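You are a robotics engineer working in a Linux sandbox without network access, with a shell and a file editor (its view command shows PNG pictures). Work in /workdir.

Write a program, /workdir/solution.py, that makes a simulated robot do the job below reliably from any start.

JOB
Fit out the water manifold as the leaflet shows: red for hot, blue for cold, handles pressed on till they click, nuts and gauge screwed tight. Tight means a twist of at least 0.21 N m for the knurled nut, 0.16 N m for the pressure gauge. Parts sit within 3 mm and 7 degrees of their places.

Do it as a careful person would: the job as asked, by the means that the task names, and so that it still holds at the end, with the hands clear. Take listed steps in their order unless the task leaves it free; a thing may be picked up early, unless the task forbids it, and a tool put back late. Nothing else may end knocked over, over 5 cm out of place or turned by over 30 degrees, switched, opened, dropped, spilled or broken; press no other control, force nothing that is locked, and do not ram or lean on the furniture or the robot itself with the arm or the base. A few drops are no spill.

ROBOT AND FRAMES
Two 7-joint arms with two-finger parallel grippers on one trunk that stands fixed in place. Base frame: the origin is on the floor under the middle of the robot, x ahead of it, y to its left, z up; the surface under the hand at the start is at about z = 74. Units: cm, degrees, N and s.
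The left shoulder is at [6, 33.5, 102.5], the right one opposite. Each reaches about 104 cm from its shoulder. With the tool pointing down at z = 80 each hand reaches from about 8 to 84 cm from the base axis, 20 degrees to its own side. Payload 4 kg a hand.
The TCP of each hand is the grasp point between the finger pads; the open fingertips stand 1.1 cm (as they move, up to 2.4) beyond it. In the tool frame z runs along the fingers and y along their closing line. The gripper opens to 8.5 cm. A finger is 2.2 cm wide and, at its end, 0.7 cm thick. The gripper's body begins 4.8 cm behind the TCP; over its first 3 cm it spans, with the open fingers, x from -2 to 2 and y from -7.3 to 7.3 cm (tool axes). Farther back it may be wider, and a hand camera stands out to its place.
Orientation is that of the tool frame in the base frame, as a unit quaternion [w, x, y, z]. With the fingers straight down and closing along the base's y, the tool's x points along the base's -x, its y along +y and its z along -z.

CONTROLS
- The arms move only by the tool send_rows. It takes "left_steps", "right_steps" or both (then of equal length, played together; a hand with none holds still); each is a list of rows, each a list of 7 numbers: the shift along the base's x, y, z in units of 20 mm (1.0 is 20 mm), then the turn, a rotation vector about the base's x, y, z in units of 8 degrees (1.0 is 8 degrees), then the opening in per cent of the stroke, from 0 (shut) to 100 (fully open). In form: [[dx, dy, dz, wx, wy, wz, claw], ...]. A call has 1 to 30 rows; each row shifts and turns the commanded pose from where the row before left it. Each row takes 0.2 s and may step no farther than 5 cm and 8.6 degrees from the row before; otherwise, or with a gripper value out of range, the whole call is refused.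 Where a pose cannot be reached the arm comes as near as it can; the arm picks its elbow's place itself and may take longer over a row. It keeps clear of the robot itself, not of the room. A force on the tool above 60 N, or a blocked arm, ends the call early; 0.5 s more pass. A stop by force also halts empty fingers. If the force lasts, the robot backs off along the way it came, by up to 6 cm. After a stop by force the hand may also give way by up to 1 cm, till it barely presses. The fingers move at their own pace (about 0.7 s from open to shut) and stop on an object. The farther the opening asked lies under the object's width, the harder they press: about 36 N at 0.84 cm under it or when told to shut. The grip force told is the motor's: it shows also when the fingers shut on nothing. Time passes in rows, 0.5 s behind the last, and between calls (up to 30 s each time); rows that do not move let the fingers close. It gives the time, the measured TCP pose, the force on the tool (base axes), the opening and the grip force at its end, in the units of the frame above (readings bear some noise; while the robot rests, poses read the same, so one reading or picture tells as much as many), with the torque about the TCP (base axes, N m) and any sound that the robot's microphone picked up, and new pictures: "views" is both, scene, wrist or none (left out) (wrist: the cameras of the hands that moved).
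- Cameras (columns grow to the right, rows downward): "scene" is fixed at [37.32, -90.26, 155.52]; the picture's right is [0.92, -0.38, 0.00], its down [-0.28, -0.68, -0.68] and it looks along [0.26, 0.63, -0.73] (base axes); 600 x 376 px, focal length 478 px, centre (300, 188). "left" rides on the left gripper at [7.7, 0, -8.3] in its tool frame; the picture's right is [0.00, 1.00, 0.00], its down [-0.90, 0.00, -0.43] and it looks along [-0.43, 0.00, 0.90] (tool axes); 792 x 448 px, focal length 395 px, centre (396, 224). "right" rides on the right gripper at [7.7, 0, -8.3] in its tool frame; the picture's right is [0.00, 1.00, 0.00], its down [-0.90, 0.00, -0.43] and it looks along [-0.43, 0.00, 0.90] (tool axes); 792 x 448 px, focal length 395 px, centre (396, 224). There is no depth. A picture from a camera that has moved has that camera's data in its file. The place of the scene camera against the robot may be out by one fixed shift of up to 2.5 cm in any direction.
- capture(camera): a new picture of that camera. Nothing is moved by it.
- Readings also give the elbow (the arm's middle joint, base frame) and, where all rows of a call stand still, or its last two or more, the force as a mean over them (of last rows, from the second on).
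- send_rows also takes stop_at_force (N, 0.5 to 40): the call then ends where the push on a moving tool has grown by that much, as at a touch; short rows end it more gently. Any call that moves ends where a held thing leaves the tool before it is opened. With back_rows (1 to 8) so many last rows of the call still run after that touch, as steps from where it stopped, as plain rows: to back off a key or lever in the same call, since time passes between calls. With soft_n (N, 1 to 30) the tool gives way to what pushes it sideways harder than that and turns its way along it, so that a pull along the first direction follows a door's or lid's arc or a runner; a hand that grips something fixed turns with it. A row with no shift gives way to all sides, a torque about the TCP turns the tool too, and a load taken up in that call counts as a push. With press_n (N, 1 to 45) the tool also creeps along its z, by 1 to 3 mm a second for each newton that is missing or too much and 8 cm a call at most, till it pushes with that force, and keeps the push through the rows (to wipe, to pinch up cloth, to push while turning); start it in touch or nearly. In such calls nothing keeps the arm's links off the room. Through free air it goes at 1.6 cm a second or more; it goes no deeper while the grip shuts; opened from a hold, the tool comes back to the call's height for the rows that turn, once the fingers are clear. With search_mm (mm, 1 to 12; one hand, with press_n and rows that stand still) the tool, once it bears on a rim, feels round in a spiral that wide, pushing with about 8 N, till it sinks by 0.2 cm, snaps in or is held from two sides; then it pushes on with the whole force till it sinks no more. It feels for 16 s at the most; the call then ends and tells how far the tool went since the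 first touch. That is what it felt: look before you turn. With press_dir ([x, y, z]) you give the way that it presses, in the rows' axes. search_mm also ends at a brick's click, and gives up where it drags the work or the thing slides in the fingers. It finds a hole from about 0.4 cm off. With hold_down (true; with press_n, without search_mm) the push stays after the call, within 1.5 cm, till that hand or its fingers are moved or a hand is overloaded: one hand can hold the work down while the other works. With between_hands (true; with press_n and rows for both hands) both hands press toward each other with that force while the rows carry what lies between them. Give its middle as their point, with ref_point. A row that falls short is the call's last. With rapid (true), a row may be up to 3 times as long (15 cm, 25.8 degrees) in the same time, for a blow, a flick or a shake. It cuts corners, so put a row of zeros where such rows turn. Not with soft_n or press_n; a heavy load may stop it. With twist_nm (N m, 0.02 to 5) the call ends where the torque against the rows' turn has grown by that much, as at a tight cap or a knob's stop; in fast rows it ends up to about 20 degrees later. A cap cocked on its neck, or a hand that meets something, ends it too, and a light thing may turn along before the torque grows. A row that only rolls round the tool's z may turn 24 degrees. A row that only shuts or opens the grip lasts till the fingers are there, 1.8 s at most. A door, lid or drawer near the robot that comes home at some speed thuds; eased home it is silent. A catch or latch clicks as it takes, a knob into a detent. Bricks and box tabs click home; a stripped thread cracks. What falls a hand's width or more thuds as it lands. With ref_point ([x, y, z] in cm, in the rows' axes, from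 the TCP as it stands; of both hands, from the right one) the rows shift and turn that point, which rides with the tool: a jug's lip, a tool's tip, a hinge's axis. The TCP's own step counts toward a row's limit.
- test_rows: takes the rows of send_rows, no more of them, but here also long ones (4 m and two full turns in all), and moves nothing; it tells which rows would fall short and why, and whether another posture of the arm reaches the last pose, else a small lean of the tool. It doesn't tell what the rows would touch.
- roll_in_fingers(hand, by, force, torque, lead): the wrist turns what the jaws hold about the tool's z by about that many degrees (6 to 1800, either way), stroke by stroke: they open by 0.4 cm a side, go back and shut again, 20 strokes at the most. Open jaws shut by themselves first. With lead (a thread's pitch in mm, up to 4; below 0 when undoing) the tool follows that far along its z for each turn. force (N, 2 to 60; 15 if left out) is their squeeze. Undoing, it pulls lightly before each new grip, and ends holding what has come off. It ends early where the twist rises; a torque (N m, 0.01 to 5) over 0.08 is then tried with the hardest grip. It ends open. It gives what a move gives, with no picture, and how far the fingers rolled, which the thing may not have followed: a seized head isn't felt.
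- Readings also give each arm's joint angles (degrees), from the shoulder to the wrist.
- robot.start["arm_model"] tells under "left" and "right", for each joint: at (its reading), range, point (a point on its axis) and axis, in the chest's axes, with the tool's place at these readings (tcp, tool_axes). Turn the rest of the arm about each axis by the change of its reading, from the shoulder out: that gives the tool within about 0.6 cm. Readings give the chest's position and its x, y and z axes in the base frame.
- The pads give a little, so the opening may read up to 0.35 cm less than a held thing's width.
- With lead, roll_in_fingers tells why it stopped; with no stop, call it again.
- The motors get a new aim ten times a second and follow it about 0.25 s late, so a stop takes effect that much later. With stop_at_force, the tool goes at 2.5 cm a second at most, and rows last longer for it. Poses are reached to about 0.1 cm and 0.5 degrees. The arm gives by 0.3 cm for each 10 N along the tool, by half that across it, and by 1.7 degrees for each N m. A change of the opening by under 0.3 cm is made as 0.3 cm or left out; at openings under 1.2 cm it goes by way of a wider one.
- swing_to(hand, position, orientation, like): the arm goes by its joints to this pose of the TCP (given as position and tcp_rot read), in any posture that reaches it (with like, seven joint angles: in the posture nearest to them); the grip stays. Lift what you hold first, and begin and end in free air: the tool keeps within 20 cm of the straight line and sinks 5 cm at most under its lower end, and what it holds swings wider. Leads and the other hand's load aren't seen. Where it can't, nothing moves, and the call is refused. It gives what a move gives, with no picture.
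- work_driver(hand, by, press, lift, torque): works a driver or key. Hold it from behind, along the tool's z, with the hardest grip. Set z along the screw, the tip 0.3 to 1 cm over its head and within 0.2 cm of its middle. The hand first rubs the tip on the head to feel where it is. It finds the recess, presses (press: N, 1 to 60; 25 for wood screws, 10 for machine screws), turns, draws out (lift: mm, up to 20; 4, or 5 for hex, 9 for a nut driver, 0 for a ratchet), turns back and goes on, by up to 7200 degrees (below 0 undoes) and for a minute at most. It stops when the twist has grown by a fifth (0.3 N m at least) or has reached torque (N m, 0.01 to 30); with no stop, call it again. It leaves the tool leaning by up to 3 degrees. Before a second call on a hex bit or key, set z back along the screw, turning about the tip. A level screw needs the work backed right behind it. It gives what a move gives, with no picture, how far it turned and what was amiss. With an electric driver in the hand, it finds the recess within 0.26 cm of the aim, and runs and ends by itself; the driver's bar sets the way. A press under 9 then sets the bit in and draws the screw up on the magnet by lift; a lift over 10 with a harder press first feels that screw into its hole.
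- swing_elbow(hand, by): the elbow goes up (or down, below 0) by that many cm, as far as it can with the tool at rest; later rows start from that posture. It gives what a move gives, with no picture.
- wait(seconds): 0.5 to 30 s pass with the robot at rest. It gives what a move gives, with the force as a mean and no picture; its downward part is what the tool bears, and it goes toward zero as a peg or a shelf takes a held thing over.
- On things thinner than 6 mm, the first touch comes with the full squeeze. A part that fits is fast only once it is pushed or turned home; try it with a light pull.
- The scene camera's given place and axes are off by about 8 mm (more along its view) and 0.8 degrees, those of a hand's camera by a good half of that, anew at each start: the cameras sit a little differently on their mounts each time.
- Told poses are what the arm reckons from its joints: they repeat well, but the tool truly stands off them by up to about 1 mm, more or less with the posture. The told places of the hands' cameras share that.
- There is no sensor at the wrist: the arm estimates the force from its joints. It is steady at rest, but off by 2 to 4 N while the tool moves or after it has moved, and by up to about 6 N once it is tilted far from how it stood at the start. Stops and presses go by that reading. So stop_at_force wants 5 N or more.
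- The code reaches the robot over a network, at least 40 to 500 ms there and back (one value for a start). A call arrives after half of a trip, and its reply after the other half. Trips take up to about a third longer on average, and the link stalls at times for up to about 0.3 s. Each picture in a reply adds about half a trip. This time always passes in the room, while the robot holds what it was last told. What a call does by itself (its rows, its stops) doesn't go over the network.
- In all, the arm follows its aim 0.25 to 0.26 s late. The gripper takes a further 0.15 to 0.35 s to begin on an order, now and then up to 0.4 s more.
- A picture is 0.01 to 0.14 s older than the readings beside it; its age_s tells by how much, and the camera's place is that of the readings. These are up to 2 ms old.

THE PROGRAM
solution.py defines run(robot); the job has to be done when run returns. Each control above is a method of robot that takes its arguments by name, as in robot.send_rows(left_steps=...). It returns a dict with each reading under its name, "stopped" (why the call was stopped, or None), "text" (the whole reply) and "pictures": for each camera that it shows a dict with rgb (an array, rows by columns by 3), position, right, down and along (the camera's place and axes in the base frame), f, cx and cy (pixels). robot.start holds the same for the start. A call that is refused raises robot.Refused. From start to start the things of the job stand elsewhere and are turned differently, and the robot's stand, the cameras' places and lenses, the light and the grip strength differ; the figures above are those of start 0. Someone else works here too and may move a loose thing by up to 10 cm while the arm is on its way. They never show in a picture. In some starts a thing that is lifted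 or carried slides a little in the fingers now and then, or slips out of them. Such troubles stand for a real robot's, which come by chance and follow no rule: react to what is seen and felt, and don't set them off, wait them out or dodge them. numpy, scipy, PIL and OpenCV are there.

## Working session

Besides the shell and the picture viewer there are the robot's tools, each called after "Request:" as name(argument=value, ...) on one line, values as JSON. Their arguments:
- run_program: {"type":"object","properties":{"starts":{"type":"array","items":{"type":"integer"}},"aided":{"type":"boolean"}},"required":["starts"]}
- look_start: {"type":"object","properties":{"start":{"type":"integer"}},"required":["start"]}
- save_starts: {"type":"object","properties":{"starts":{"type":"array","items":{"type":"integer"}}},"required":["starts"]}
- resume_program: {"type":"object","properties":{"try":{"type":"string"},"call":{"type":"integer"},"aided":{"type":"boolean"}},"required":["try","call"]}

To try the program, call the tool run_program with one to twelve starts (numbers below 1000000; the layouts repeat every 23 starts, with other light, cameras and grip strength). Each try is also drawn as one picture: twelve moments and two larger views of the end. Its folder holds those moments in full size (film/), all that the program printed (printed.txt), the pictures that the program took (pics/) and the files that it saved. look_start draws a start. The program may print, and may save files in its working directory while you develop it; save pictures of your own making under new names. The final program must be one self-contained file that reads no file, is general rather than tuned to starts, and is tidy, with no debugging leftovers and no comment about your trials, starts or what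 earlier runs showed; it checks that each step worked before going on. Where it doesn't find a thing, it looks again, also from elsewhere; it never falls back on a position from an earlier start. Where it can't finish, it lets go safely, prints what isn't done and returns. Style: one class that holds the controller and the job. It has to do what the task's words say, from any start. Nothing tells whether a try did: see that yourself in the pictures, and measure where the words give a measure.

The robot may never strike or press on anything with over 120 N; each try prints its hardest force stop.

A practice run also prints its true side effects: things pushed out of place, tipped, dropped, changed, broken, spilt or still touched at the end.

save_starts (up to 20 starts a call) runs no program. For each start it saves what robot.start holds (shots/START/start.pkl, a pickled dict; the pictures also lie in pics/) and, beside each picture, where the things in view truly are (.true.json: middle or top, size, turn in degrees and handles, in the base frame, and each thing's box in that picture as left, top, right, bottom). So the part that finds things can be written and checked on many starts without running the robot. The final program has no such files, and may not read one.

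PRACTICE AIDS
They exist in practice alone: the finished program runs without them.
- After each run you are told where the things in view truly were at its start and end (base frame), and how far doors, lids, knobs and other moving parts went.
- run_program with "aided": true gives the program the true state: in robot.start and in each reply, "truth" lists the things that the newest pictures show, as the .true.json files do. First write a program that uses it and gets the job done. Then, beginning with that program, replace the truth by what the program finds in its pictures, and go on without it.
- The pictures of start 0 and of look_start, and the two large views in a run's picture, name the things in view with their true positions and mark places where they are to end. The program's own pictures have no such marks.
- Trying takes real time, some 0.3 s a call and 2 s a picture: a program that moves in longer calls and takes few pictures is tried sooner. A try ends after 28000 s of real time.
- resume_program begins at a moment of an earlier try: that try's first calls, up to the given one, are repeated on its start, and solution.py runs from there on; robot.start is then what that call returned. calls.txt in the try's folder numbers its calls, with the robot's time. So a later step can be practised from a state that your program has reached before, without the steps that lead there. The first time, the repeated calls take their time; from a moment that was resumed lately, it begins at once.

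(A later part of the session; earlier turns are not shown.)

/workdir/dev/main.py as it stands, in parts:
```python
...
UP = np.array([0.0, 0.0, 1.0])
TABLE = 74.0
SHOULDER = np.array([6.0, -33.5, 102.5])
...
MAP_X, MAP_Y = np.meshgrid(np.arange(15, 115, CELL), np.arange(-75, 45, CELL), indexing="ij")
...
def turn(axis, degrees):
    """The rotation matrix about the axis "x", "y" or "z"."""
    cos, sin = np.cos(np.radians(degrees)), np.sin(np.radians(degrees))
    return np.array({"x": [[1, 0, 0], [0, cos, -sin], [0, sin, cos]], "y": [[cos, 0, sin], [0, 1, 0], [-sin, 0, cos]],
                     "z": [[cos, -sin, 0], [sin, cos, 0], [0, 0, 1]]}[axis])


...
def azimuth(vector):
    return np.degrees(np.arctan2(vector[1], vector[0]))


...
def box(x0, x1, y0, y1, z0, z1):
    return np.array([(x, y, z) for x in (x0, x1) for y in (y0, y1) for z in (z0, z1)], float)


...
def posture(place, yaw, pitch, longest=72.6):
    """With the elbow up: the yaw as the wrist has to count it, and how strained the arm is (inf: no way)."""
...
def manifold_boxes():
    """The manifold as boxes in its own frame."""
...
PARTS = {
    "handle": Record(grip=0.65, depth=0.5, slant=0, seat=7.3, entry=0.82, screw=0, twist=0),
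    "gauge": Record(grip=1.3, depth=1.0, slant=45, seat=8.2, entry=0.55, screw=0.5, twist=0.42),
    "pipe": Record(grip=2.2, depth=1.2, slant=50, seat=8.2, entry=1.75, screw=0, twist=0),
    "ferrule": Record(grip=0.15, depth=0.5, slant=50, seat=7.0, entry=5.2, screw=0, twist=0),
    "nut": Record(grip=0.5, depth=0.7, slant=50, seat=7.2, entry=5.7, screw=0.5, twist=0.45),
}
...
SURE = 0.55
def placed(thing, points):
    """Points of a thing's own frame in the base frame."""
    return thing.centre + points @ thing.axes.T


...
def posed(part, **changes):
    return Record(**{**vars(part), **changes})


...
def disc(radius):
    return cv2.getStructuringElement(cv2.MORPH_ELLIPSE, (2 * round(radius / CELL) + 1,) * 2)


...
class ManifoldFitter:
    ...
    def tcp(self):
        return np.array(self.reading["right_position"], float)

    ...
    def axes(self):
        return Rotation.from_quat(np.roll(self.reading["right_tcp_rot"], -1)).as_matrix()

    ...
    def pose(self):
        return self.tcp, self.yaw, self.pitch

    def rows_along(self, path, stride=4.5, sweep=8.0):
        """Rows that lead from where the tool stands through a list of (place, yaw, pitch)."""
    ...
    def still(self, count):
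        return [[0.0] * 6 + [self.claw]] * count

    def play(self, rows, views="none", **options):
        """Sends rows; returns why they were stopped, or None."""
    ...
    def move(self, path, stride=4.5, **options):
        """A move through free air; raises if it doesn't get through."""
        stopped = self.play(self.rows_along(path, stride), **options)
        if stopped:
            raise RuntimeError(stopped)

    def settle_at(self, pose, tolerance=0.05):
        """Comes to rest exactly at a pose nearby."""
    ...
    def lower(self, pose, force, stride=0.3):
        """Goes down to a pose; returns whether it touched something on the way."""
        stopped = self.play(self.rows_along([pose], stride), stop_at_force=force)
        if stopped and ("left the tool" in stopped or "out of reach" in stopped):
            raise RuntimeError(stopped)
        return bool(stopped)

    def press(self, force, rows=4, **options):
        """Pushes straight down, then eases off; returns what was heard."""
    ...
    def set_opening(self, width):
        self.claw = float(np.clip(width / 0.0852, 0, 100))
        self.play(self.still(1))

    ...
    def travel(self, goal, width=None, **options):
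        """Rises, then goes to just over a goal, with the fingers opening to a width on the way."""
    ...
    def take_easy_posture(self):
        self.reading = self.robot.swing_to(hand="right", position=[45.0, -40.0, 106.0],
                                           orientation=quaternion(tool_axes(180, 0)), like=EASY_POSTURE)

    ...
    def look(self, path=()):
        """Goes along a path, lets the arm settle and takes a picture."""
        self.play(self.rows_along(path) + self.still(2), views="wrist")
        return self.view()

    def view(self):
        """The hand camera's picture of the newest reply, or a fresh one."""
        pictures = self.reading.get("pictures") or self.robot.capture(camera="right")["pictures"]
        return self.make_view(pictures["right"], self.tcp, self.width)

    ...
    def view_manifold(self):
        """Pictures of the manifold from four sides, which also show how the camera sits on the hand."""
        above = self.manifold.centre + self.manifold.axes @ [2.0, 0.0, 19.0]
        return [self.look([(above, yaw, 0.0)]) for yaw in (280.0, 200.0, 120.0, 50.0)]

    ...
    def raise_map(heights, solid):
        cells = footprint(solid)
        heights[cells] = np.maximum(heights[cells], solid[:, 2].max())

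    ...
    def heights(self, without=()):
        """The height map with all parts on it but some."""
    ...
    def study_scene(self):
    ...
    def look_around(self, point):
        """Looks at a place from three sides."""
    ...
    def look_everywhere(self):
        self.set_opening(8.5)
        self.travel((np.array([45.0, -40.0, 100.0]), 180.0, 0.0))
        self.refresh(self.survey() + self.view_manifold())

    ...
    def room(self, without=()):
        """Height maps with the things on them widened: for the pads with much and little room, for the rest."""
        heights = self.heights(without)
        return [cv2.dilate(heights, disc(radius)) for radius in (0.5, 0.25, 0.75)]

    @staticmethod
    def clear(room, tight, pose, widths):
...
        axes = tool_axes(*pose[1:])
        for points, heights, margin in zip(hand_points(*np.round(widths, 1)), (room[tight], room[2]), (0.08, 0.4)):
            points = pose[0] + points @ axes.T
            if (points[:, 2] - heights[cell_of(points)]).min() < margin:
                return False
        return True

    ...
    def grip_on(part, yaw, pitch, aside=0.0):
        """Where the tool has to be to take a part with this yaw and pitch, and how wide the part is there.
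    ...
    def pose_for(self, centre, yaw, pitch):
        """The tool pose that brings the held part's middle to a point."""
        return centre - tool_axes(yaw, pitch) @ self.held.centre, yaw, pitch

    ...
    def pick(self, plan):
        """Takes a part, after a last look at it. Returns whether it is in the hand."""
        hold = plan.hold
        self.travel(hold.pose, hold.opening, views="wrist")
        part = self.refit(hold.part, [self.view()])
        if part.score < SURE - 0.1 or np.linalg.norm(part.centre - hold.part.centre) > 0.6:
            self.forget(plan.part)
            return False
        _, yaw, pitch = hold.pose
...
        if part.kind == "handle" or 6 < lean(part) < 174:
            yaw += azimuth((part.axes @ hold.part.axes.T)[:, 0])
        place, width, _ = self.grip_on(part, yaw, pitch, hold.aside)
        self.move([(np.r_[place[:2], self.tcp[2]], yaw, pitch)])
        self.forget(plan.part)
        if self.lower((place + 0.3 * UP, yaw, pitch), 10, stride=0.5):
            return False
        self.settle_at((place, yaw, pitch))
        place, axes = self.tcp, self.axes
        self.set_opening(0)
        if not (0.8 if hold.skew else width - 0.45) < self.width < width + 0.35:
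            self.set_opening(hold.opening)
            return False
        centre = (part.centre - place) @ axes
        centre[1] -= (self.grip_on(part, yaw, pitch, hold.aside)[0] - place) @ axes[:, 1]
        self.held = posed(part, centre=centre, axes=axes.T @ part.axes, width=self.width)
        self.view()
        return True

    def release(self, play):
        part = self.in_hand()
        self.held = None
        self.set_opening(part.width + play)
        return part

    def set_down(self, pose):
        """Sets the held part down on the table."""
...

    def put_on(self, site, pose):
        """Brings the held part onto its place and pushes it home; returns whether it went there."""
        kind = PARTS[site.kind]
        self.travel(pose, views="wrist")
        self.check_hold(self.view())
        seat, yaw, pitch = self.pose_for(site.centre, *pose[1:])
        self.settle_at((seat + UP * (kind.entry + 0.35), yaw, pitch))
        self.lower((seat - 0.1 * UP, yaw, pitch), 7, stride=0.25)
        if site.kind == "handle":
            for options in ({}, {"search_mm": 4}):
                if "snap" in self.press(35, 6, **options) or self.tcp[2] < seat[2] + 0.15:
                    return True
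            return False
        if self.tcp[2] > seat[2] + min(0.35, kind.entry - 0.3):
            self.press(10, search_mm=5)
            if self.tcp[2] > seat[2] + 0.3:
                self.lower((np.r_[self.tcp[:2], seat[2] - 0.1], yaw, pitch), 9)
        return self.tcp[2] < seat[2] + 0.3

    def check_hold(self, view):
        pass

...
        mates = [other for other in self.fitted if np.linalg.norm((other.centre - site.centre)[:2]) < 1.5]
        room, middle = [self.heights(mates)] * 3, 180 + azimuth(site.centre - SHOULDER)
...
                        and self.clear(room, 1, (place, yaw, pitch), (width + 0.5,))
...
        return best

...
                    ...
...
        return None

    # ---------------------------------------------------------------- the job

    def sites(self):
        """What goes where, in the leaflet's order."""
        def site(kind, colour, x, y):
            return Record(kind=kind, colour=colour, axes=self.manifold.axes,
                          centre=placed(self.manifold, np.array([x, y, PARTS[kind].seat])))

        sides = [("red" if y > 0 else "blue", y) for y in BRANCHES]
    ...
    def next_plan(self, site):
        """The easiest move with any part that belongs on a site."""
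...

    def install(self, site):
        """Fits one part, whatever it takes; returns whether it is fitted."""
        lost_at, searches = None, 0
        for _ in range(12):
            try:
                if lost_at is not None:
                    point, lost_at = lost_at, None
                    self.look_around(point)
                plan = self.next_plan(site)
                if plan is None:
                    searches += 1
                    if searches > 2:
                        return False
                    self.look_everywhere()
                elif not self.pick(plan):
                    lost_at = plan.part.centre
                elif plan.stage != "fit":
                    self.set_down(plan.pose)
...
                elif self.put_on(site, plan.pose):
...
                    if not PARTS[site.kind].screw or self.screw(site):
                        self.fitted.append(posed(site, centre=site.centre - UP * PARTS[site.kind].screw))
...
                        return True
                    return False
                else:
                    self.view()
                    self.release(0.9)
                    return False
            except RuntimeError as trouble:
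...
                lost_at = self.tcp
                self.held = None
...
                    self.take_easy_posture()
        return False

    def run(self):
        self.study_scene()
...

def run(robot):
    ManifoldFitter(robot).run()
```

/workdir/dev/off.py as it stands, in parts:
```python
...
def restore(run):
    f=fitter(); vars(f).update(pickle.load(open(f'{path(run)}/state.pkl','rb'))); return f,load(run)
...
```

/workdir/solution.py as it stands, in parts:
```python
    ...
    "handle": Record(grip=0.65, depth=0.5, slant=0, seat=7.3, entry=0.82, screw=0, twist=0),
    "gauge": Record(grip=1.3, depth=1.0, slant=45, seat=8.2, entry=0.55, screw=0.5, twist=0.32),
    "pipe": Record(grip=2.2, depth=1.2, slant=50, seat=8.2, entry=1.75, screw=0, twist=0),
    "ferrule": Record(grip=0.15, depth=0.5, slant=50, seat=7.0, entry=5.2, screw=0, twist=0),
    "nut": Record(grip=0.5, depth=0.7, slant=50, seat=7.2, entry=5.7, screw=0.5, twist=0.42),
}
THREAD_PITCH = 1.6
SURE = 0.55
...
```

```bash
cd /workdir && python - <<'E'
s=open('dev/main.py').read()
a=s.index('    def put_on(self'); b=s.index('    # ---------------------------------------------------------------- the job')
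new='''    def put_on(self, site, pose):
        """Brings the held part onto its place and pushes it home; returns whether it went there."""
        kind = PARTS[site.kind]
        self.travel(pose, views="wrist")
        self.check_hold(self.view())
        seat, yaw, pitch = self.pose_for(site.centre, *pose[1:])
        self.settle_at((seat + UP * (kind.entry + 0.35), yaw, pitch))
        self.lower((seat - 0.1 * UP, yaw, pitch), 7, stride=0.25)
        if site.kind == "handle":
            for options in ({}, {"search_mm": 4}):
                if "snap" in self.press(35, 6, **options) or self.tcp[2] < seat[2] + 0.15:
                    return True
            return False
        if self.tcp[2] > seat[2] + min(0.35, kind.entry - 0.3):
            self.press(10, search_mm=5)
            if self.tcp[2] > seat[2] + 0.3:
                self.lower((np.r_[self.tcp[:2], seat[2] - 0.1], yaw, pitch), 9)
        return self.tcp[2] < seat[2] + 0.3

    def check_hold(self, view):
        pass

    def stroke(self, site):
        """The pitch, and the yaws from first to last, of the longest stroke that screws a part in."""
        mates = [other for other in self.fitted if np.linalg.norm((other.centre - site.centre)[:2]) < 1.5]
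        room, middle = self.room(mates), 180 + azimuth(site.centre - SHOULDER)
        best = (0.0, [middle + 15, middle, middle - 15])
        for pitch in (0, -3, -6, -10, -15, -20):
            for half in range(105, 15, -15):
                yaws = middle + np.arange(half, -half - 1, -15)
                grips = [(yaw, *self.grip_on(site, yaw, pitch)) for yaw in yaws]
                if len(yaws) > len(best[1]) + 2 * (len(best[1]) > 3) and all(
                        posture(place, yaw, pitch)[1] < np.inf
                        and self.clear(room, 1, (place, yaw, pitch), (width,), body=False) for yaw, place, width, _ in grips):
                    best = (pitch, yaws)
        return best

    def twist(self):
        """The torque that the tool reads against a clockwise turn."""
        return self.reading["right_ft_torque"][2]

    def screw(self, site):
        """Screws a nut or the gauge in, stroke by stroke; returns how far it turned till it was tight, or None."""
        kind = PARTS[site.kind]
        pitch, yaws = self.stroke(site)
        width, turned = self.grip_on(site, yaws[0], pitch)[1], 0.0

        def at(yaw, ahead=0.0):
            depth = min(kind.screw, THREAD_PITCH * (turned + ahead) / 360)
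            return self.grip_on(posed(site, centre=site.centre - UP * depth), yaw, pitch)[0], yaw, pitch

        def regrip(yaw, opening):
            self.set_opening(width + 0.6)
            self.move([at(between) for between in np.linspace(self.yaw, yaw, int(abs(yaw - self.yaw) / 30) + 2)], stride=1.0)
            self.settle_at(at(yaw), 0.08)
            unloaded = self.twist()
            self.set_opening(opening)
            if abs(self.width - width) > 0.35:
                raise RuntimeError(f"the {site.kind} is not between the fingers")
            return unloaded

        while turned < 1800:
            regrip(yaws[0], width - 0.3)
            stopped = self.play(self.rows_along([at(yaw, yaws[0] - yaw) for yaw in yaws[1:]], sweep=8.5), twist_nm=0.35)
            turned += yaws[0] - self.yaw
            if stopped:
                yaw = max(self.yaw, yaws[-1] + 24)
                unloaded = regrip(yaw, 0)
                for step in range(2, 26, 2):
                    self.play(self.rows_along([at(self.yaw - 2.5)]) + self.still(2))
                    if self.twist() - unloaded > kind.twist:
                        self.set_opening(width + 0.6)
                        return turned
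                turned += yaw - self.yaw
        self.set_opening(width + 0.6)
        return None

'''
s=s[:a]+new+s[b:]
s=s.replace("THREAD_PITCH = 1.6","THREAD_PITCH = 0.165")
s=s.replace("screw=0.5, twist=0.32","screw=0.5, twist=0.42").replace("entry=5.7, screw=0.5, twist=0.42","entry=5.7, screw=0.5, twist=0.45")
s=s.replace('''    def clear(room, tight, pose, widths):
        """Whether the hand is free at a pose, with its fingers anywhere between two openings."""
''','''    def clear(room, tight, pose, widths):
        """Whether the hand is free at a pose, with its fingers anywhere between some openings."""
''')
s=s.replace("self.clear(room, 1, (place, yaw, pitch), (width,), body=False) for yaw, place, width, _ in grips)","self.clear(room, 1, (place, yaw, pitch), (width + 0.5,))\n                        for yaw, place, width, _ in grips)")
s=s.replace("return [cv2.dilate(heights, disc(radius)) for radius in (0.5, 0.25, 0.75)]","return [cv2.dilate(heights, disc(radius)) for radius in (0.5, 0.25, 0.75)]")
s=s.replace("""        room, middle = self.room(mates), 180""","""        room, middle = [self.heights(mates)] * 3, 180""")
s=s.replace('''        self.held = posed(part, centre=centre, axes=axes.T @ part.axes, width=self.width)
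''','''        self.held = posed(part, centre=centre, axes=axes.T @ part.axes, width=self.width)
        self.view()
''')
a=s.index('    def install(self'); b=s.index('def run(robot)')
new='''    def install(self, site):
        """Fits one part, whatever it takes; returns whether it is fitted."""
        lost_at, searches = None, 0
        for _ in range(12):
            try:
                if lost_at is not None:
                    point, lost_at = lost_at, None
                    self.look_around(point)
                plan = self.next_plan(site)
                if plan is None:
                    searches += 1
                    if searches > 2:
                        return False
                    self.look_everywhere()
                elif not self.pick(plan):
                    lost_at = plan.part.centre
                elif plan.stage != "fit":
                    self.set_down(plan.pose)
                    lost_at = self.loose[-1].centre if plan.hold.skew else None
                elif self.put_on(site, plan.pose):
                    self.release(0.7)
                    if not PARTS[site.kind].screw or self.screw(site):
                        self.fitted.append(posed(site, centre=site.centre - UP * PARTS[site.kind].screw))
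                        self.look([(self.tcp + 6 * UP, self.yaw, self.pitch)])
                        return True
                    return False
                else:
                    self.view()
                    self.release(0.9)
                    return False
            except RuntimeError as trouble:
                print(f"{site.kind}: {str(trouble)[:70]}")
                lost_at = self.tcp
                self.held = None
                if "out of reach" in str(trouble):
                    self.play(self.rows_along([(np.r_[self.tcp[:2], max(self.tcp[2], TABLE + 20)], self.yaw, self.pitch)]))
                    self.take_easy_posture()
        return False

    def run(self):
        self.study_scene()
        self.open_sites = self.sites()
        for site in list(self.open_sites):
            if self.install(site):
                self.open_sites = [other for other in self.open_sites if other is not site]
        self.travel((self.manifold.centre + 22 * UP, 180.0, 0.0), 8.5)
        self.view_manifold()
        self.travel((np.array([45.0, -40.0, 100.0]), 180.0, 0.0), 8.5)
        for site in self.open_sites:
            print(f"Not done: the {site.colour} {site.kind} at {site.centre.round(1)}")


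'''
s=s[:a]+new+s[b:]
s=s.replace('''        _, yaw, pitch = hold.pose
        if part.kind''','''        _, yaw, pitch = hold.pose
        if pitch > 20:
            part = hold.part
        if part.kind''')
s=s.replace("self.manifold.axes @ [2.0, 0.0, 19.0]","self.manifold.axes @ [2.0, 0.0, 19.0]")
open('dev/main.py','w').write(s)
E
cat > tmp/t8.py <<'E'
exec(open('dev/off.py').read())
f,L=restore('013_start1')
for X,Y in((57.5,-23.5),(67.5,-28.5),(67.5,-13.5),(62.5,-13.5)):
    f.manifold.centre=np.array([X,Y,74.]); f.fixed_heights=np.full(MAP_X.shape,74,np.float32); f.loose=[]
    for b in manifold_boxes(): f.raise_map(f.fixed_heights,placed(f.manifold,box(*b)))
    f.fitted=[]
    for s in f.sites():
        if PARTS[s.kind].screw:
            p,y=f.stroke(s); print(X,Y,s.kind,p,round(y[0]),round(y[-1]),end=' | ')
        f.fitted.append(posed(s,centre=s.centre-UP*PARTS[s.kind].screw))
    print()
E
python tmp/t8.py
```

```text
57.5 -23.5 gauge 0 294 84 | 57.5 -23.5 nut 0 307 97 | 57.5 -23.5 nut 0 300 90 | 57.5 -23.5 nut 0 291 81 | 57.5 -23.5 nut 0 284 74 | 
67.5 -28.5 gauge -3 244 124 | 67.5 -28.5 nut 0 299 89 | 67.5 -28.5 nut 0 294 84 | 67.5 -28.5 nut 0 286 76 | 67.5 -28.5 nut 0 280 70 | 
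67.5 -13.5 gauge -10 241 151 | 67.5 -13.5 nut 0 237 177 | 67.5 -13.5 nut 0 306 96 | 67.5 -13.5 nut 0 299 89 | 67.5 -13.5 nut 0 294 84 | 
62.5 -13.5 gauge 0 302 92 | 62.5 -13.5 nut 0 314 104 | 62.5 -13.5 nut 0 308 98 | 62.5 -13.5 nut 0 301 91 | 62.5 -13.5 nut 0 294 84 | 
```

```bash
cd /workdir && cat dev/main.py dev/d2.py > solution.py && python -c "import solution"
```

```text
(no output)
```

Request:
run_program(starts=[0,2,3,4,5,6,7,8,9,10,11,14], aided=true)

```text
start 0: the program ran to its end; ended at 1701 s after 718 calls; force stops 0; side effects: none; picture: runs/016_start0/film.png
truly, at the start (base frame, cm): red pipe middle [55.5, -1.3, 78.1], turned -90.0 degrees; ferrule middle [63.3, -49.9, 74.5], turned -122.0 degrees; red pipe middle [65.5, -1.3, 78.1], turned -90.0 degrees; ferrule middle [82.1, -47.2, 74.5], turned 101.0 degrees; blue pipe middle [70.5, -1.3, 78.1], turned -90.0 degrees; ferrule middle [81.9, -37.5, 74.5], turned 114.0 degrees; blue pipe middle [60.5, -1.3, 78.1], turned -90.0 degrees; ferrule middle [56.4, -49.6, 74.5], turned -40.0 degrees; knurled nut middle [45.0, -0.1, 75.2], turned -54.0 degrees; red valve handle middle [50.7, -46.9, 74.8], turned 122.0 degrees; knurled nut middle [80.4, -10.1, 75.2], turned -111.0 degrees; red valve handle middle [77.5, -33.8, 74.8], turned -3.0 degrees; knurled nut middle [54.6, -21.7, 75.2], turned -166.0 degrees; blue valve handle middle [89.1, -57.0, 74.8], turned -50.0 degrees; knurled nut middle [55.8, -9.2, 75.2], turned -121.0 degrees; blue valve handle middle [49.6, -53.8, 74.8], turned 83.0 degrees
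truly, at the end (base frame, cm): red pipe middle [62.5, -17.7, 82.2], turned -150.0 degrees; red pipe middle [62.5, -24.3, 82.2], turned -88.0 degrees; blue pipe middle [62.5, -39.3, 82.2], turned -88.0 degrees; blue pipe middle [62.5, -32.7, 82.2], turned -89.0 degrees; knurled nut middle [62.5, -24.3, 80.7], turned -80.0 degrees; red valve handle middle [68.3, -24.3, 81.3], turned -90.0 degrees; knurled nut middle [62.5, -39.3, 80.7], turned -100.0 degrees; red valve handle middle [77.5, -33.8, 74.8], turned -3.0 degrees; knurled nut middle [62.5, -32.7, 80.7], turned -169.0 degrees; blue valve handle middle [98.2, -55.1, 74.8], turned -47.0 degrees; knurled nut middle [62.5, -17.7, 80.7], turned -85.0 degrees; blue valve handle middle [68.3, -32.7, 81.3], turned -90.0 degrees; pressure gauge middle [73.0, -28.5, 81.7], turned 149.0 degrees; leg socket middle [55.5, 60.8, 75.8], turned -90.0 degrees; leg socket middle [55.5, 69.6, 75.8], turned -90.0 degrees
Not done: the red handle at [ 68.3 -17.7  81.3]
Not done: the blue handle at [ 68.3 -39.3  81.3]
Not done: the plain nut at [ 62.5 -39.3  81.2]

start 2: the program ran to its end; ended at 1539 s after 675 calls; force stops 0; side effects: none; picture: runs/016_start2/film.png
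truly, at the start (base frame, cm): red pipe middle [50.5, 3.7, 78.1], turned -90.0 degrees; ferrule middle [43.6, -28.6, 74.5], turned 35.0 degrees; red pipe middle [60.5, 3.7, 78.1], turned -90.0 degrees; ferrule middle [50.0, -35.1, 74.5], turned -120.0 degrees; blue pipe middle [65.5, 3.7, 78.1], turned -90.0 degrees; ferrule middle [74.2, -40.3, 74.5], turned -62.0 degrees; blue pipe middle [55.5, 3.7, 78.1], turned -90.0 degrees; ferrule middle [53.2, -50.8, 74.5], turned 75.0 degrees; knurled nut middle [45.2, -15.2, 75.2], turned -77.0 degrees; red valve handle middle [49.3, -41.3, 74.8], turned 48.0 degrees; knurled nut middle [57.7, 10.4, 75.2], turned 97.0 degrees; red valve handle middle [37.0, -42.0, 74.8], turned -163.0 degrees; knurled nut middle [73.4, -34.1, 75.2], turned 68.0 degrees; blue valve handle middle [62.2, -47.8, 74.8], turned -75.0 degrees; knurled nut middle [67.4, 10.3, 75.2], turned 16.0 degrees; blue valve handle middle [70.5, -47.8, 74.8], turned 133.0 degrees
truly, at the end (base frame, cm): red pipe middle [57.5, -19.3, 82.2], turned -84.0 degrees; ferrule middle [57.6, -34.3, 81.0], turned 35.0 degrees; red pipe middle [57.5, -12.7, 82.2], turned -76.0 degrees; ferrule middle [57.6, -27.7, 81.0], turned -77.0 degrees; blue pipe middle [57.6, -34.3, 82.2], turned -89.0 degrees; blue pipe middle [57.5, -27.7, 82.2], turned -90.0 degrees; knurled nut middle [57.5, -12.7, 80.7], turned -32.0 degrees; red valve handle middle [63.3, -12.7, 81.4], turned 91.0 degrees; knurled nut middle [57.5, -19.3, 80.7], turned 65.0 degrees; red valve handle middle [37.0, -42.0, 74.8], turned -163.0 degrees; blue valve handle middle [63.3, -27.7, 81.3], turned -90.0 degrees; knurled nut middle [57.5, -27.7, 80.7], turned -109.0 degrees; blue valve handle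 middle [63.3, -34.3, 81.3], turned -90.0 degrees; pressure gauge middle [68.0, -23.5, 81.7], turned 74.0 degrees; locking pin middle [49.5, 28.4, 76.7], turned -90.0 degrees
Not done: the red handle at [ 63.2 -19.3  81.3]
Not done: the plain nut at [ 57.4 -34.3  81.2]

start 3: the program ran to its end; ended at 1842 s after 758 calls; force stops 0; side effects: none; picture: runs/016_start3/film.png
truly, at the start (base frame, cm): red pipe middle [55.5, 8.7, 78.1], turned -90.0 degrees; ferrule middle [54.0, -38.2, 74.5], turned 64.0 degrees; red pipe middle [65.5, 8.7, 78.1], turned -90.0 degrees; ferrule middle [48.5, -40.7, 74.5], turned -61.0 degrees; blue pipe middle [70.5, 8.7, 78.1], turned -90.0 degrees; ferrule middle [54.1, -14.8, 74.5], turned -130.0 degrees; blue pipe middle [60.5, 8.7, 78.1], turned -90.0 degrees; ferrule middle [60.1, -39.5, 74.5], turned 151.0 degrees; knurled nut middle [49.0, -8.9, 75.2], turned 155.0 degrees; red valve handle middle [35.1, -41.1, 74.8], turned -100.0 degrees; knurled nut middle [79.9, -23.5, 75.2], turned -77.0 degrees; red valve handle middle [78.9, -40.1, 74.8], turned -82.0 degrees; knurled nut middle [80.4, 0.4, 75.2], turned 16.0 degrees; blue valve handle middle [67.8, -38.2, 74.8], turned 160.0 degrees; knurled nut middle [47.5, 6.9, 75.2], turned -29.0 degrees; blue valve handle middle [65.3, -45.3, 74.8], turned -72.0 degrees
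truly, at the end (base frame, cm): blue pipe middle [62.5, -22.7, 82.2], turned -88.0 degrees; red valve handle middle [35.1, -41.1, 74.8], turned -100.0 degrees; knurled nut middle [62.5, -22.7, 80.7], turned -105.0 degrees; knurled nut middle [62.5, -29.3, 80.7], turned 38.0 degrees; blue valve handle middle [68.3, -29.3, 81.3], turned -90.0 degrees; knurled nut middle [62.5, -14.3, 80.7], turned -74.0 degrees; pressure gauge middle [73.0, -18.5, 81.7], turned 6.0 degrees; leg socket middle [55.5, 70.8, 75.8], turned -90.0 degrees; locking pin middle [54.5, 33.4, 76.7], turned -90.0 degrees
Not done: the red handle at [ 68.3 -14.2  81.3]
Not done: the plain nut at [ 62.5 -22.7  81.2]

start 4: the program ran to its end; ended at 1687 s after 774 calls; force stops 0; side effects: none; picture: runs/016_start4/film.png
truly, at the start (base frame, cm): red pipe middle [50.5, 3.7, 78.1], turned -90.0 degrees; ferrule middle [54.2, -42.8, 74.5], turned 14.0 degrees; red pipe middle [60.5, 3.7, 78.1], turned -90.0 degrees; ferrule middle [66.5, -48.6, 74.5], turned -165.0 degrees; blue pipe middle [65.5, 3.7, 78.1], turned -90.0 degrees; ferrule middle [47.1, -22.2, 74.5], turned 3.0 degrees; blue pipe middle [55.5, 3.7, 78.1], turned -90.0 degrees; ferrule middle [48.2, -36.6, 74.5], turned -66.0 degrees; knurled nut middle [42.4, -16.7, 75.2], turned -22.0 degrees; red valve handle middle [60.8, -42.7, 74.8], turned 102.0 degrees; knurled nut middle [74.8, -3.8, 75.2], turned -38.0 degrees; red valve handle middle [74.3, -40.7, 74.8], turned -63.0 degrees; knurled nut middle [61.7, 10.1, 75.2], turned 172.0 degrees; blue valve handle middle [79.2, -52.1, 74.8], turned 90.0 degrees; knurled nut middle [46.9, -27.1, 75.2], turned 159.0 degrees; blue valve handle middle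 [40.2, -40.5, 74.8], turned -135.0 degrees
truly, at the end (base frame, cm): red pipe middle [57.5, -12.7, 82.2], turned -168.0 degrees; red pipe middle [57.6, -19.3, 82.2], turned -91.0 degrees; blue pipe middle [57.5, -34.3, 82.2], turned -91.0 degrees; ferrule middle [57.6, -27.7, 81.0], turned -45.0 degrees; blue pipe middle [57.5, -27.7, 82.2], turned -75.0 degrees; knurled nut middle [57.5, -19.3, 80.7], turned -54.0 degrees; red valve handle middle [63.3, -12.7, 81.4], turned -87.0 degrees; knurled nut middle [57.5, -34.3, 80.7], turned -42.0 degrees; knurled nut middle [57.5, -27.7, 80.7], turned 126.0 degrees; blue valve handle middle [63.3, -34.3, 81.3], turned -90.0 degrees; knurled nut middle [57.5, -12.7, 80.7], turned 149.0 degrees; leg socket middle [50.5, 65.8, 75.8], turned -90.0 degrees; leg socket middle [50.5, 74.6, 75.8], turned -90.0 degrees; leg socket middle [59.3, 65.8, 75.8], turned -90.0 degrees; locking pin middle [49.5, 28.4, 76.7], turned -90.0 degrees
handle: stopped in row 6 (right hand): the held thing left the tool; the comma
handle: stopped in row 8 (right hand): the held thing left the tool; the comma
Not done: the red handle at [ 63.3 -12.7  81.3]

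start 5: the program ran to its end; ended at 1307 s after 533 calls; force stops 0; side effects: none; picture: runs/016_start5/film.png
truly, at the start (base frame, cm): red pipe middle [55.5, 3.7, 78.1], turned -90.0 degrees; ferrule middle [59.1, -42.1, 74.5], turned 62.0 degrees; red pipe middle [65.5, 3.7, 78.1], turned -90.0 degrees; ferrule middle [43.5, -26.2, 74.5], turned 167.0 degrees; blue pipe middle [70.5, 3.7, 78.1], turned -90.0 degrees; ferrule middle [53.0, -12.9, 74.5], turned 21.0 degrees; blue pipe middle [60.5, 3.7, 78.1], turned -90.0 degrees; ferrule middle [72.0, -45.9, 74.5], turned -116.0 degrees; knurled nut middle [43.0, -2.4, 75.2], turned 63.0 degrees; red valve handle middle [49.6, -46.3, 74.8], turned -19.0 degrees; knurled nut middle [76.3, 11.1, 75.2], turned 115.0 degrees; red valve handle middle [47.9, -34.0, 74.8], turned -153.0 degrees; knurled nut middle [54.2, -27.8, 75.2], turned -89.0 degrees; blue valve handle middle [67.5, -51.9, 74.8], turned -149.0 degrees; knurled nut middle [81.2, -16.9, 75.2], turned 98.0 degrees; blue valve handle middle [79.1, -41.4, 74.8], turned -166.0 degrees
truly, at the end (base frame, cm): red pipe middle [62.5, -12.7, 82.2], turned -149.0 degrees; red pipe middle [62.5, -19.3, 82.2], turned -90.0 degrees; ferrule middle [62.6, -34.3, 81.0], turned 164.0 degrees; blue pipe middle [62.5, -34.3, 82.2], turned -105.0 degrees; ferrule middle [62.6, -27.7, 81.0], turned -54.0 degrees; blue pipe middle [62.5, -27.7, 82.2], turned -74.0 degrees; knurled nut middle [62.5, -12.7, 80.7], turned 107.0 degrees; red valve handle middle [68.3, -12.7, 81.3], turned -90.0 degrees; knurled nut middle [76.3, 11.1, 75.2], turned 115.0 degrees; red valve handle middle [47.9, -34.0, 74.8], turned -153.0 degrees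; knurled nut middle [62.5, -19.3, 80.7], turned -88.0 degrees; blue valve handle middle [68.3, -27.7, 81.3], turned -90.0 degrees; knurled nut middle [62.5, -27.7, 80.7], turned 53.0 degrees; blue valve handle middle [68.3, -34.3, 81.3], turned 90.0 degrees; pressure gauge middle [67.6, 9.1, 76.3], turned 88.0 degrees; leg socket middle [55.5, 74.6, 75.8], turned -90.0 degrees
pipe: out of reach
Not done: the red handle at [ 68.3 -19.3  81.3]
Not done: the plain gauge at [ 73.  -23.5  82.2]
Not done: the plain nut at [ 62.5 -34.3  81.2]

start 6: the program ran to its end; ended at 1610 s after 650 calls; force stops 0; side effects: none; picture: runs/016_start6/film.png
truly, at the start (base frame, cm): red pipe middle [55.5, 8.7, 78.1], turned -90.0 degrees; ferrule middle [58.6, -38.3, 74.5], turned -8.0 degrees; red pipe middle [65.5, 8.7, 78.1], turned -90.0 degrees; ferrule middle [89.9, -44.3, 74.5], turned -47.0 degrees; blue pipe middle [70.5, 8.7, 78.1], turned -90.0 degrees; ferrule middle [80.1, -6.0, 74.5], turned 127.0 degrees; blue pipe middle [60.5, 8.7, 78.1], turned -90.0 degrees; ferrule middle [55.8, -18.5, 74.5], turned -164.0 degrees; knurled nut middle [54.2, -26.5, 75.2], turned -71.0 degrees; red valve handle middle [42.4, -28.4, 74.8], turned -87.0 degrees; knurled nut middle [49.6, -15.9, 75.2], turned 5.0 degrees; red valve handle middle [74.2, -38.8, 74.8], turned -162.0 degrees; knurled nut middle [67.7, 3.9, 75.2], turned -32.0 degrees; blue valve handle middle [65.3, -39.1, 74.8], turned -172.0 degrees; knurled nut middle [49.3, 8.9, 75.2], turned 169.0 degrees; blue valve handle middle [77.5, -49.3, 74.8], turned 32.0 degrees
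truly, at the end (base frame, cm): red pipe middle [62.5, -7.7, 82.2], turned -150.0 degrees; red pipe middle [62.5, -14.3, 82.2], turned -119.0 degrees; blue pipe middle [62.5, -29.3, 82.2], turned -120.0 degrees; blue pipe middle [62.5, -22.7, 82.2], turned -90.0 degrees; ferrule middle [62.6, -14.3, 81.0], turned -150.0 degrees; knurled nut middle [62.5, -14.3, 80.7], turned -87.0 degrees; red valve handle middle [42.4, -28.4, 74.8], turned -87.0 degrees; knurled nut middle [62.5, -7.7, 80.7], turned -14.0 degrees; red valve handle middle [68.3, -7.7, 81.3], turned -90.0 degrees; knurled nut middle [62.5, -22.7, 80.7], turned -139.0 degrees; blue valve handle middle [68.3, -22.7, 81.3], turned -89.0 degrees; knurled nut middle [62.5, -29.3, 80.7], turned 108.0 degrees; blue valve handle middle [68.3, -29.3, 81.3], turned -90.0 degrees; pressure gauge middle [73.0, -18.5, 81.7], turned -58.0 degrees; leg socket middle [55.5, 70.8, 75.8], turned -90.0 degrees; locking pin middle [54.5, 33.4, 76.7], turned -90.0 degrees
Not done: the red handle at [ 68.3 -14.3  81.3]

start 7: the program ran to its end; ended at 1480 s after 690 calls; force stops 0; side effects: none; picture: runs/016_start7/film.png
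truly, at the start (base frame, cm): red pipe middle [50.5, 13.7, 78.1], turned -90.0 degrees; ferrule middle [49.6, -5.0, 74.5], turned -173.0 degrees; red pipe middle [60.5, 13.7, 78.1], turned -90.0 degrees; ferrule middle [49.1, -23.7, 74.5], turned 64.0 degrees; blue pipe middle [65.5, 13.7, 78.1], turned -90.0 degrees; ferrule middle [65.0, -44.0, 74.5], turned 144.0 degrees; blue pipe middle [55.5, 13.7, 78.1], turned -90.0 degrees; ferrule middle [44.1, -28.0, 74.5], turned -42.0 degrees; knurled nut middle [40.0, -7.0, 75.2], turned 56.0 degrees; red valve handle middle [52.7, -29.5, 74.8], turned 62.0 degrees; knurled nut middle [83.5, 14.6, 75.2], turned 31.0 degrees; red valve handle middle [61.7, -34.4, 74.8], turned -23.0 degrees; knurled nut middle [44.9, 6.3, 75.2], turned 102.0 degrees; blue valve handle middle [73.0, -40.4, 74.8], turned -9.0 degrees; knurled nut middle [66.7, 8.2, 75.2], turned 13.0 degrees; blue valve handle middle [75.7, -23.8, 74.8], turned -135.0 degrees
truly, at the end (base frame, cm): red pipe middle [57.5, -2.7, 82.2], turned -146.0 degrees; ferrule middle [57.6, -9.3, 81.0], turned 126.0 degrees; red pipe middle [57.5, -9.3, 82.2], turned -105.0 degrees; ferrule middle [57.6, -17.7, 81.0], turned 109.0 degrees; blue pipe middle [57.5, -24.3, 82.2], turned -107.0 degrees; blue pipe middle [57.6, -17.7, 82.2], turned -140.0 degrees; ferrule middle [57.6, -24.3, 81.0], turned -46.0 degrees; knurled nut middle [57.5, -2.7, 80.7], turned 95.0 degrees; red valve handle middle [63.3, -9.3, 81.3], turned -90.0 degrees; knurled nut middle [57.5, -24.3, 80.7], turned 21.0 degrees; red valve handle middle [63.3, -2.7, 81.3], turned -90.0 degrees; knurled nut middle [57.5, -9.3, 80.7], turned 116.0 degrees; blue valve handle middle [63.3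, -17.7, 81.3], turned -89.0 degrees; knurled nut middle [57.5, -17.7, 80.7], turned -77.0 degrees; blue valve handle middle [63.3, -24.3, 81.3], turned -90.0 degrees; pressure gauge middle [68.0, -13.5, 81.7], turned 129.0 degrees

start 8: the program ran to its end; ended at 1723 s after 694 calls; force stops 0; side effects: none; picture: runs/016_start8/film.png
truly, at the start (base frame, cm): red pipe middle [60.5, -1.3, 78.1], turned -90.0 degrees; ferrule middle [74.3, -52.4, 74.5], turned -3.0 degrees; red pipe middle [70.5, -1.3, 78.1], turned -90.0 degrees; ferrule middle [55.4, -48.7, 74.5], turned -49.0 degrees; blue pipe middle [75.5, -1.3, 78.1], turned -90.0 degrees; ferrule middle [81.8, -46.3, 74.5], turned 95.0 degrees; blue pipe middle [65.5, -1.3, 78.1], turned -90.0 degrees; ferrule middle [68.3, -60.9, 74.5], turned 134.0 degrees; knurled nut middle [58.3, -11.0, 75.2], turned -62.0 degrees; red valve handle middle [42.1, -51.1, 74.8], turned -73.0 degrees; knurled nut middle [66.6, -8.4, 75.2], turned 70.0 degrees; red valve handle middle [65.8, -48.4, 74.8], turned -167.0 degrees; knurled nut middle [53.0, 1.8, 75.2], turned 35.0 degrees; blue valve handle middle [61.8, -41.9, 74.8], turned -127.0 degrees; knurled nut middle [57.0, -16.8, 75.2], turned 114.0 degrees; blue valve handle middle [56.0, -27.5, 74.8], turned 107.0 degrees
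truly, at the end (base frame, cm): red pipe middle [67.5, -17.7, 82.2], turned -60.0 degrees; ferrule middle [67.6, -24.3, 81.0], turned -5.0 degrees; red pipe middle [67.5, -24.3, 82.2], turned -90.0 degrees; ferrule middle [55.4, -48.7, 74.5], turned -49.0 degrees; blue pipe middle [67.5, -39.3, 82.2], turned -134.0 degrees; ferrule middle [67.6, -32.7, 81.0], turned 124.0 degrees; blue pipe middle [67.5, -32.7, 82.2], turned -89.0 degrees; knurled nut middle [67.5, -39.3, 80.7], turned -46.0 degrees; red valve handle middle [73.3, -17.7, 81.3], turned -90.0 degrees; knurled nut middle [67.5, -32.7, 80.7], turned 138.0 degrees; red valve handle middle [73.3, -24.3, 81.3], turned -90.0 degrees; knurled nut middle [67.5, -17.7, 80.7], turned 4.0 degrees; blue valve handle middle [73.3, -39.3, 81.3], turned -90.0 degrees; knurled nut middle [67.5, -24.3, 80.7], turned -169.0 degrees; blue valve handle middle [73.3, -32.7, 81.3], turned -90.0 degrees; pressure gauge middle [52.6, -5.9, 76.4], turned 30.0 degrees
pipe: stopped in row 2 (right hand): the held thing left the tool; the comma
Not done: the plain gauge at [ 78.  -28.5  82.2]
Not done: the brass ferrule at [ 67.5 -39.3  81. ]
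Not done: the plain nut at [ 67.5 -17.7  81.2]
Not done: the plain nut at [ 67.5 -24.3  81.2]
Not done: the plain nut at [ 67.5 -32.7  81.2]

start 9: the program ran to its end; ended at 1678 s after 767 calls; force stops 0; side effects: none; picture: runs/016_start9/film.png
truly, at the start (base frame, cm): red pipe middle [55.5, 3.7, 78.1], turned -90.0 degrees; ferrule middle [61.5, -50.2, 74.5], turned 43.0 degrees; red pipe middle [65.5, 3.7, 78.1], turned -90.0 degrees; ferrule middle [46.0, -35.9, 74.5], turned 7.0 degrees; blue pipe middle [70.5, 3.7, 78.1], turned -90.0 degrees; ferrule middle [79.9, -13.3, 74.5], turned -170.0 degrees; blue pipe middle [60.5, 3.7, 78.1], turned -90.0 degrees; ferrule middle [52.6, -24.7, 74.5], turned 156.0 degrees; knurled nut middle [41.2, -7.8, 75.2], turned 55.0 degrees; red valve handle middle [56.2, -17.4, 74.8], turned 64.0 degrees; knurled nut middle [49.3, 3.3, 75.2], turned -23.0 degrees; red valve handle middle [63.8, -44.6, 74.8], turned -19.0 degrees; knurled nut middle [67.9, 10.7, 75.2], turned -118.0 degrees; blue valve handle middle [80.5, -29.8, 74.8], turned -38.0 degrees; knurled nut middle [79.1, -4.7, 75.2], turned 100.0 degrees; blue valve handle middle [50.3, -33.3, 74.8], turned 168.0 degrees
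truly, at the end (base frame, cm): red pipe middle [62.5, -12.7, 82.2], turned -165.0 degrees; red pipe middle [62.5, -19.3, 82.2], turned -83.0 degrees; blue pipe middle [62.5, -34.3, 82.2], turned -90.0 degrees; blue pipe middle [62.5, -27.7, 82.2], turned -87.0 degrees; ferrule middle [62.5, -19.2, 81.0], turned -164.0 degrees; knurled nut middle [62.5, -12.7, 80.7], turned 99.0 degrees; red valve handle middle [68.3, -19.3, 81.3], turned -90.0 degrees; knurled nut middle [62.5, -34.3, 80.7], turned -160.0 degrees; knurled nut middle [62.5, -19.3, 80.7], turned -104.0 degrees; blue valve handle middle [68.3, -34.3, 81.3], turned 90.0 degrees; knurled nut middle [62.5, -27.7, 80.7], turned 36.0 degrees; blue valve handle middle [68.3, -27.7, 81.3], turned -90.0 degrees; pressure gauge middle [73.0, -23.5, 81.7], turned 15.0 degrees; leg socket middle [55.5, 65.8, 75.8], turned -90.0 degrees; leg socket middle [55.5, 74.6, 75.8], turned -90.0 degrees
Not done: the plain nut at [ 62.5 -12.7  81.2]

start 10: the program ran to its end; ended at 1583 s after 687 calls; force stops 0; side effects: none; picture: runs/016_start10/film.png
truly, at the start (base frame, cm): red pipe middle [55.5, 3.7, 78.1], turned -90.0 degrees; ferrule middle [55.8, -43.4, 74.5], turned -158.0 degrees; red pipe middle [65.5, 3.7, 78.1], turned -90.0 degrees; ferrule middle [50.2, -40.2, 74.5], turned 66.0 degrees; blue pipe middle [70.5, 3.7, 78.1], turned -90.0 degrees; ferrule middle [79.2, -29.7, 74.5], turned 132.0 degrees; blue pipe middle [60.5, 3.7, 78.1], turned -90.0 degrees; ferrule middle [74.2, -44.4, 74.5], turned -100.0 degrees; knurled nut middle [51.3, -12.8, 75.2], turned 93.0 degrees; red valve handle middle [78.2, -47.7, 74.8], turned 178.0 degrees; knurled nut middle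 [78.3, -5.3, 75.2], turned 98.0 degrees; red valve handle middle [68.6, -53.9, 74.8], turned 30.0 degrees; knurled nut middle [62.2, -3.3, 75.2], turned -31.0 degrees; blue valve handle middle [61.5, -44.6, 74.8], turned 22.0 degrees; knurled nut middle [51.4, -19.3, 75.2], turned 157.0 degrees; blue valve handle middle [56.0, -50.6, 74.8], turned 178.0 degrees
truly, at the end (base frame, cm): red pipe middle [62.5, -12.7, 82.2], turned -150.0 degrees; red pipe middle [62.5, -19.3, 82.2], turned -106.0 degrees; blue pipe middle [70.5, 3.7, 78.1], turned -90.0 degrees; ferrule middle [79.2, -29.7, 74.5], turned 132.0 degrees; blue pipe middle [62.5, -27.7, 82.2], turned -75.0 degrees; ferrule middle [62.6, -27.7, 81.0], turned -55.0 degrees; knurled nut middle [62.5, -27.7, 80.7], turned 121.0 degrees; red valve handle middle [68.3, -12.7, 81.3], turned 90.0 degrees; knurled nut middle [62.5, -34.3, 80.7], turned 92.0 degrees; knurled nut middle [62.5, -19.3, 80.7], turned -30.0 degrees; blue valve handle middle [68.3, -34.3, 81.4], turned -90.0 degrees; knurled nut middle [62.5, -12.7, 80.7], turned -128.0 degrees; blue valve handle middle [68.3, -27.7, 81.3], turned -90.0 degrees; pressure gauge middle [73.0, -23.5, 81.7], turned -47.0 degrees
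Not done: the blue pipe at [ 62.5 -34.3  82.2]
Not done: the brass ferrule at [ 62.5 -34.3  81. ]
Not done: the plain nut at [ 62.5 -19.3  81.2]

start 11: the program ran to its end; ended at 1643 s after 680 calls; force stops 0; side effects: none; picture: runs/016_start11/film.png
truly, at the start (base frame, cm): red pipe middle [50.5, 3.7, 78.1], turned -90.0 degrees; ferrule middle [47.4, -26.9, 74.5], turned -119.0 degrees; red pipe middle [60.5, 3.7, 78.1], turned -90.0 degrees; ferrule middle [49.6, -46.0, 74.5], turned -23.0 degrees; blue pipe middle [65.5, 3.7, 78.1], turned -90.0 degrees; ferrule middle [44.3, -21.6, 74.5], turned -16.0 degrees; blue pipe middle [55.5, 3.7, 78.1], turned -90.0 degrees; ferrule middle [54.5, -44.1, 74.5], turned 162.0 degrees; knurled nut middle [55.8, 11.8, 75.2], turned -81.0 degrees; red valve handle middle [73.4, -19.5, 74.8], turned -23.0 degrees; knurled nut middle [35.6, -13.3, 75.2], turned 13.0 degrees; red valve handle middle [56.5, -50.2, 74.8], turned 14.0 degrees; knurled nut middle [73.6, -4.6, 75.2], turned 80.0 degrees; blue valve handle middle [50.3, -18.5, 74.8], turned 178.0 degrees; knurled nut middle [46.7, -2.9, 75.2], turned 84.0 degrees; blue valve handle middle [68.7, -46.8, 74.8], turned -79.0 degrees
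truly, at the end (base frame, cm): red pipe middle [57.5, -12.8, 82.2], turned -179.0 degrees; ferrule middle [57.5, -27.7, 81.0], turned -152.0 degrees; red pipe middle [57.5, -19.3, 82.2], turned -90.0 degrees; blue pipe middle [57.5, -34.4, 82.2], turned -74.0 degrees; ferrule middle [57.5, -34.4, 81.0], turned -20.0 degrees; blue pipe middle [57.5, -27.7, 82.2], turned -90.0 degrees; knurled nut middle [57.5, -19.3, 80.7], turned -157.0 degrees; red valve handle middle [73.4, -19.5, 74.8], turned -23.0 degrees; knurled nut middle [57.5, -27.7, 80.7], turned 56.0 degrees; knurled nut middle [57.5, -34.3, 80.7], turned 90.0 degrees; blue valve handle middle [50.3, -18.5, 74.8], turned 178.0 degrees; knurled nut middle [57.5, -12.7, 80.7], turned 130.0 degrees; blue valve handle middle [63.3, -27.7, 81.3], turned -90.0 degrees; pressure gauge middle [68.0, -23.5, 81.7], turned -21.0 degrees; locking pin middle [49.5, 28.4, 76.7], turned -90.0 degrees
pipe: out of reach
Not done: the red handle at [ 63.3 -19.3  81.3]
Not done: the blue handle at [ 63.4 -34.3  81.3]
Not done: the plain nut at [ 57.5 -19.3  81.2]
Not done: the plain nut at [ 57.5 -27.7  81.2]
Not done: the plain nut at [ 57.5 -34.3  81.2]

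start 14: the program ran to its end; ended at 1557 s after 657 calls; force stops 0; side effects: none; picture: runs/016_start14/film.png
truly, at the start (base frame, cm): red pipe middle [50.5, 3.7, 78.1], turned -90.0 degrees; ferrule middle [58.6, -41.0, 74.5], turned -17.0 degrees; red pipe middle [60.5, 3.7, 78.1], turned -90.0 degrees; ferrule middle [54.3, -54.8, 74.5], turned -40.0 degrees; blue pipe middle [65.5, 3.7, 78.1], turned -90.0 degrees; ferrule middle [50.6, -50.2, 74.5], turned -150.0 degrees; blue pipe middle [55.5, 3.7, 78.1], turned -90.0 degrees; ferrule middle [47.4, -21.3, 74.5], turned 44.0 degrees; knurled nut middle [50.8, -28.9, 75.2], turned 7.0 degrees; red valve handle middle [72.9, -47.6, 74.8], turned 150.0 degrees; knurled nut middle [53.8, -3.0, 75.2], turned -22.0 degrees; red valve handle middle [52.2, -44.6, 74.8], turned -146.0 degrees; knurled nut middle [46.1, -2.6, 75.2], turned 69.0 degrees; blue valve handle middle [37.5, -46.2, 74.8], turned -27.0 degrees; knurled nut middle [43.9, 5.0, 75.2], turned -152.0 degrees; blue valve handle middle [88.0, -48.7, 74.8], turned -121.0 degrees
truly, at the end (base frame, cm): red pipe middle [57.5, -19.3, 82.2], turned -90.0 degrees; red pipe middle [57.5, -12.7, 82.2], turned -90.0 degrees; blue pipe middle [57.5, -34.3, 82.2], turned -73.0 degrees; blue pipe middle [57.6, -27.7, 82.2], turned -88.0 degrees; knurled nut middle [57.5, -34.3, 80.7], turned 14.0 degrees; red valve handle middle [63.3, -19.3, 81.3], turned -90.0 degrees; knurled nut middle [57.5, -12.7, 80.7], turned 20.0 degrees; red valve handle middle [63.3, -12.7, 81.3], turned -90.0 degrees; knurled nut middle [57.5, -27.7, 80.7], turned 122.0 degrees; blue valve handle middle [63.3, -27.7, 81.3], turned -90.0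 degrees; knurled nut middle [57.5, -19.3, 80.7], turned 148.0 degrees; blue valve handle middle [63.3, -34.3, 81.3], turned -90.0 degrees; pressure gauge middle [75.7, -11.3, 76.5], turned 92.0 degrees; leg socket middle [50.5, 65.8, 75.8], turned -90.0 degrees; leg socket middle [50.5, 74.6, 75.8], turned -90.0 degrees; leg socket middle [59.3, 65.8, 75.8], turned -90.0 degrees
Not done: the plain gauge at [ 68.1 -23.5  82.2]
Not done: the plain nut at [ 57.6 -19.3  81.2]
```

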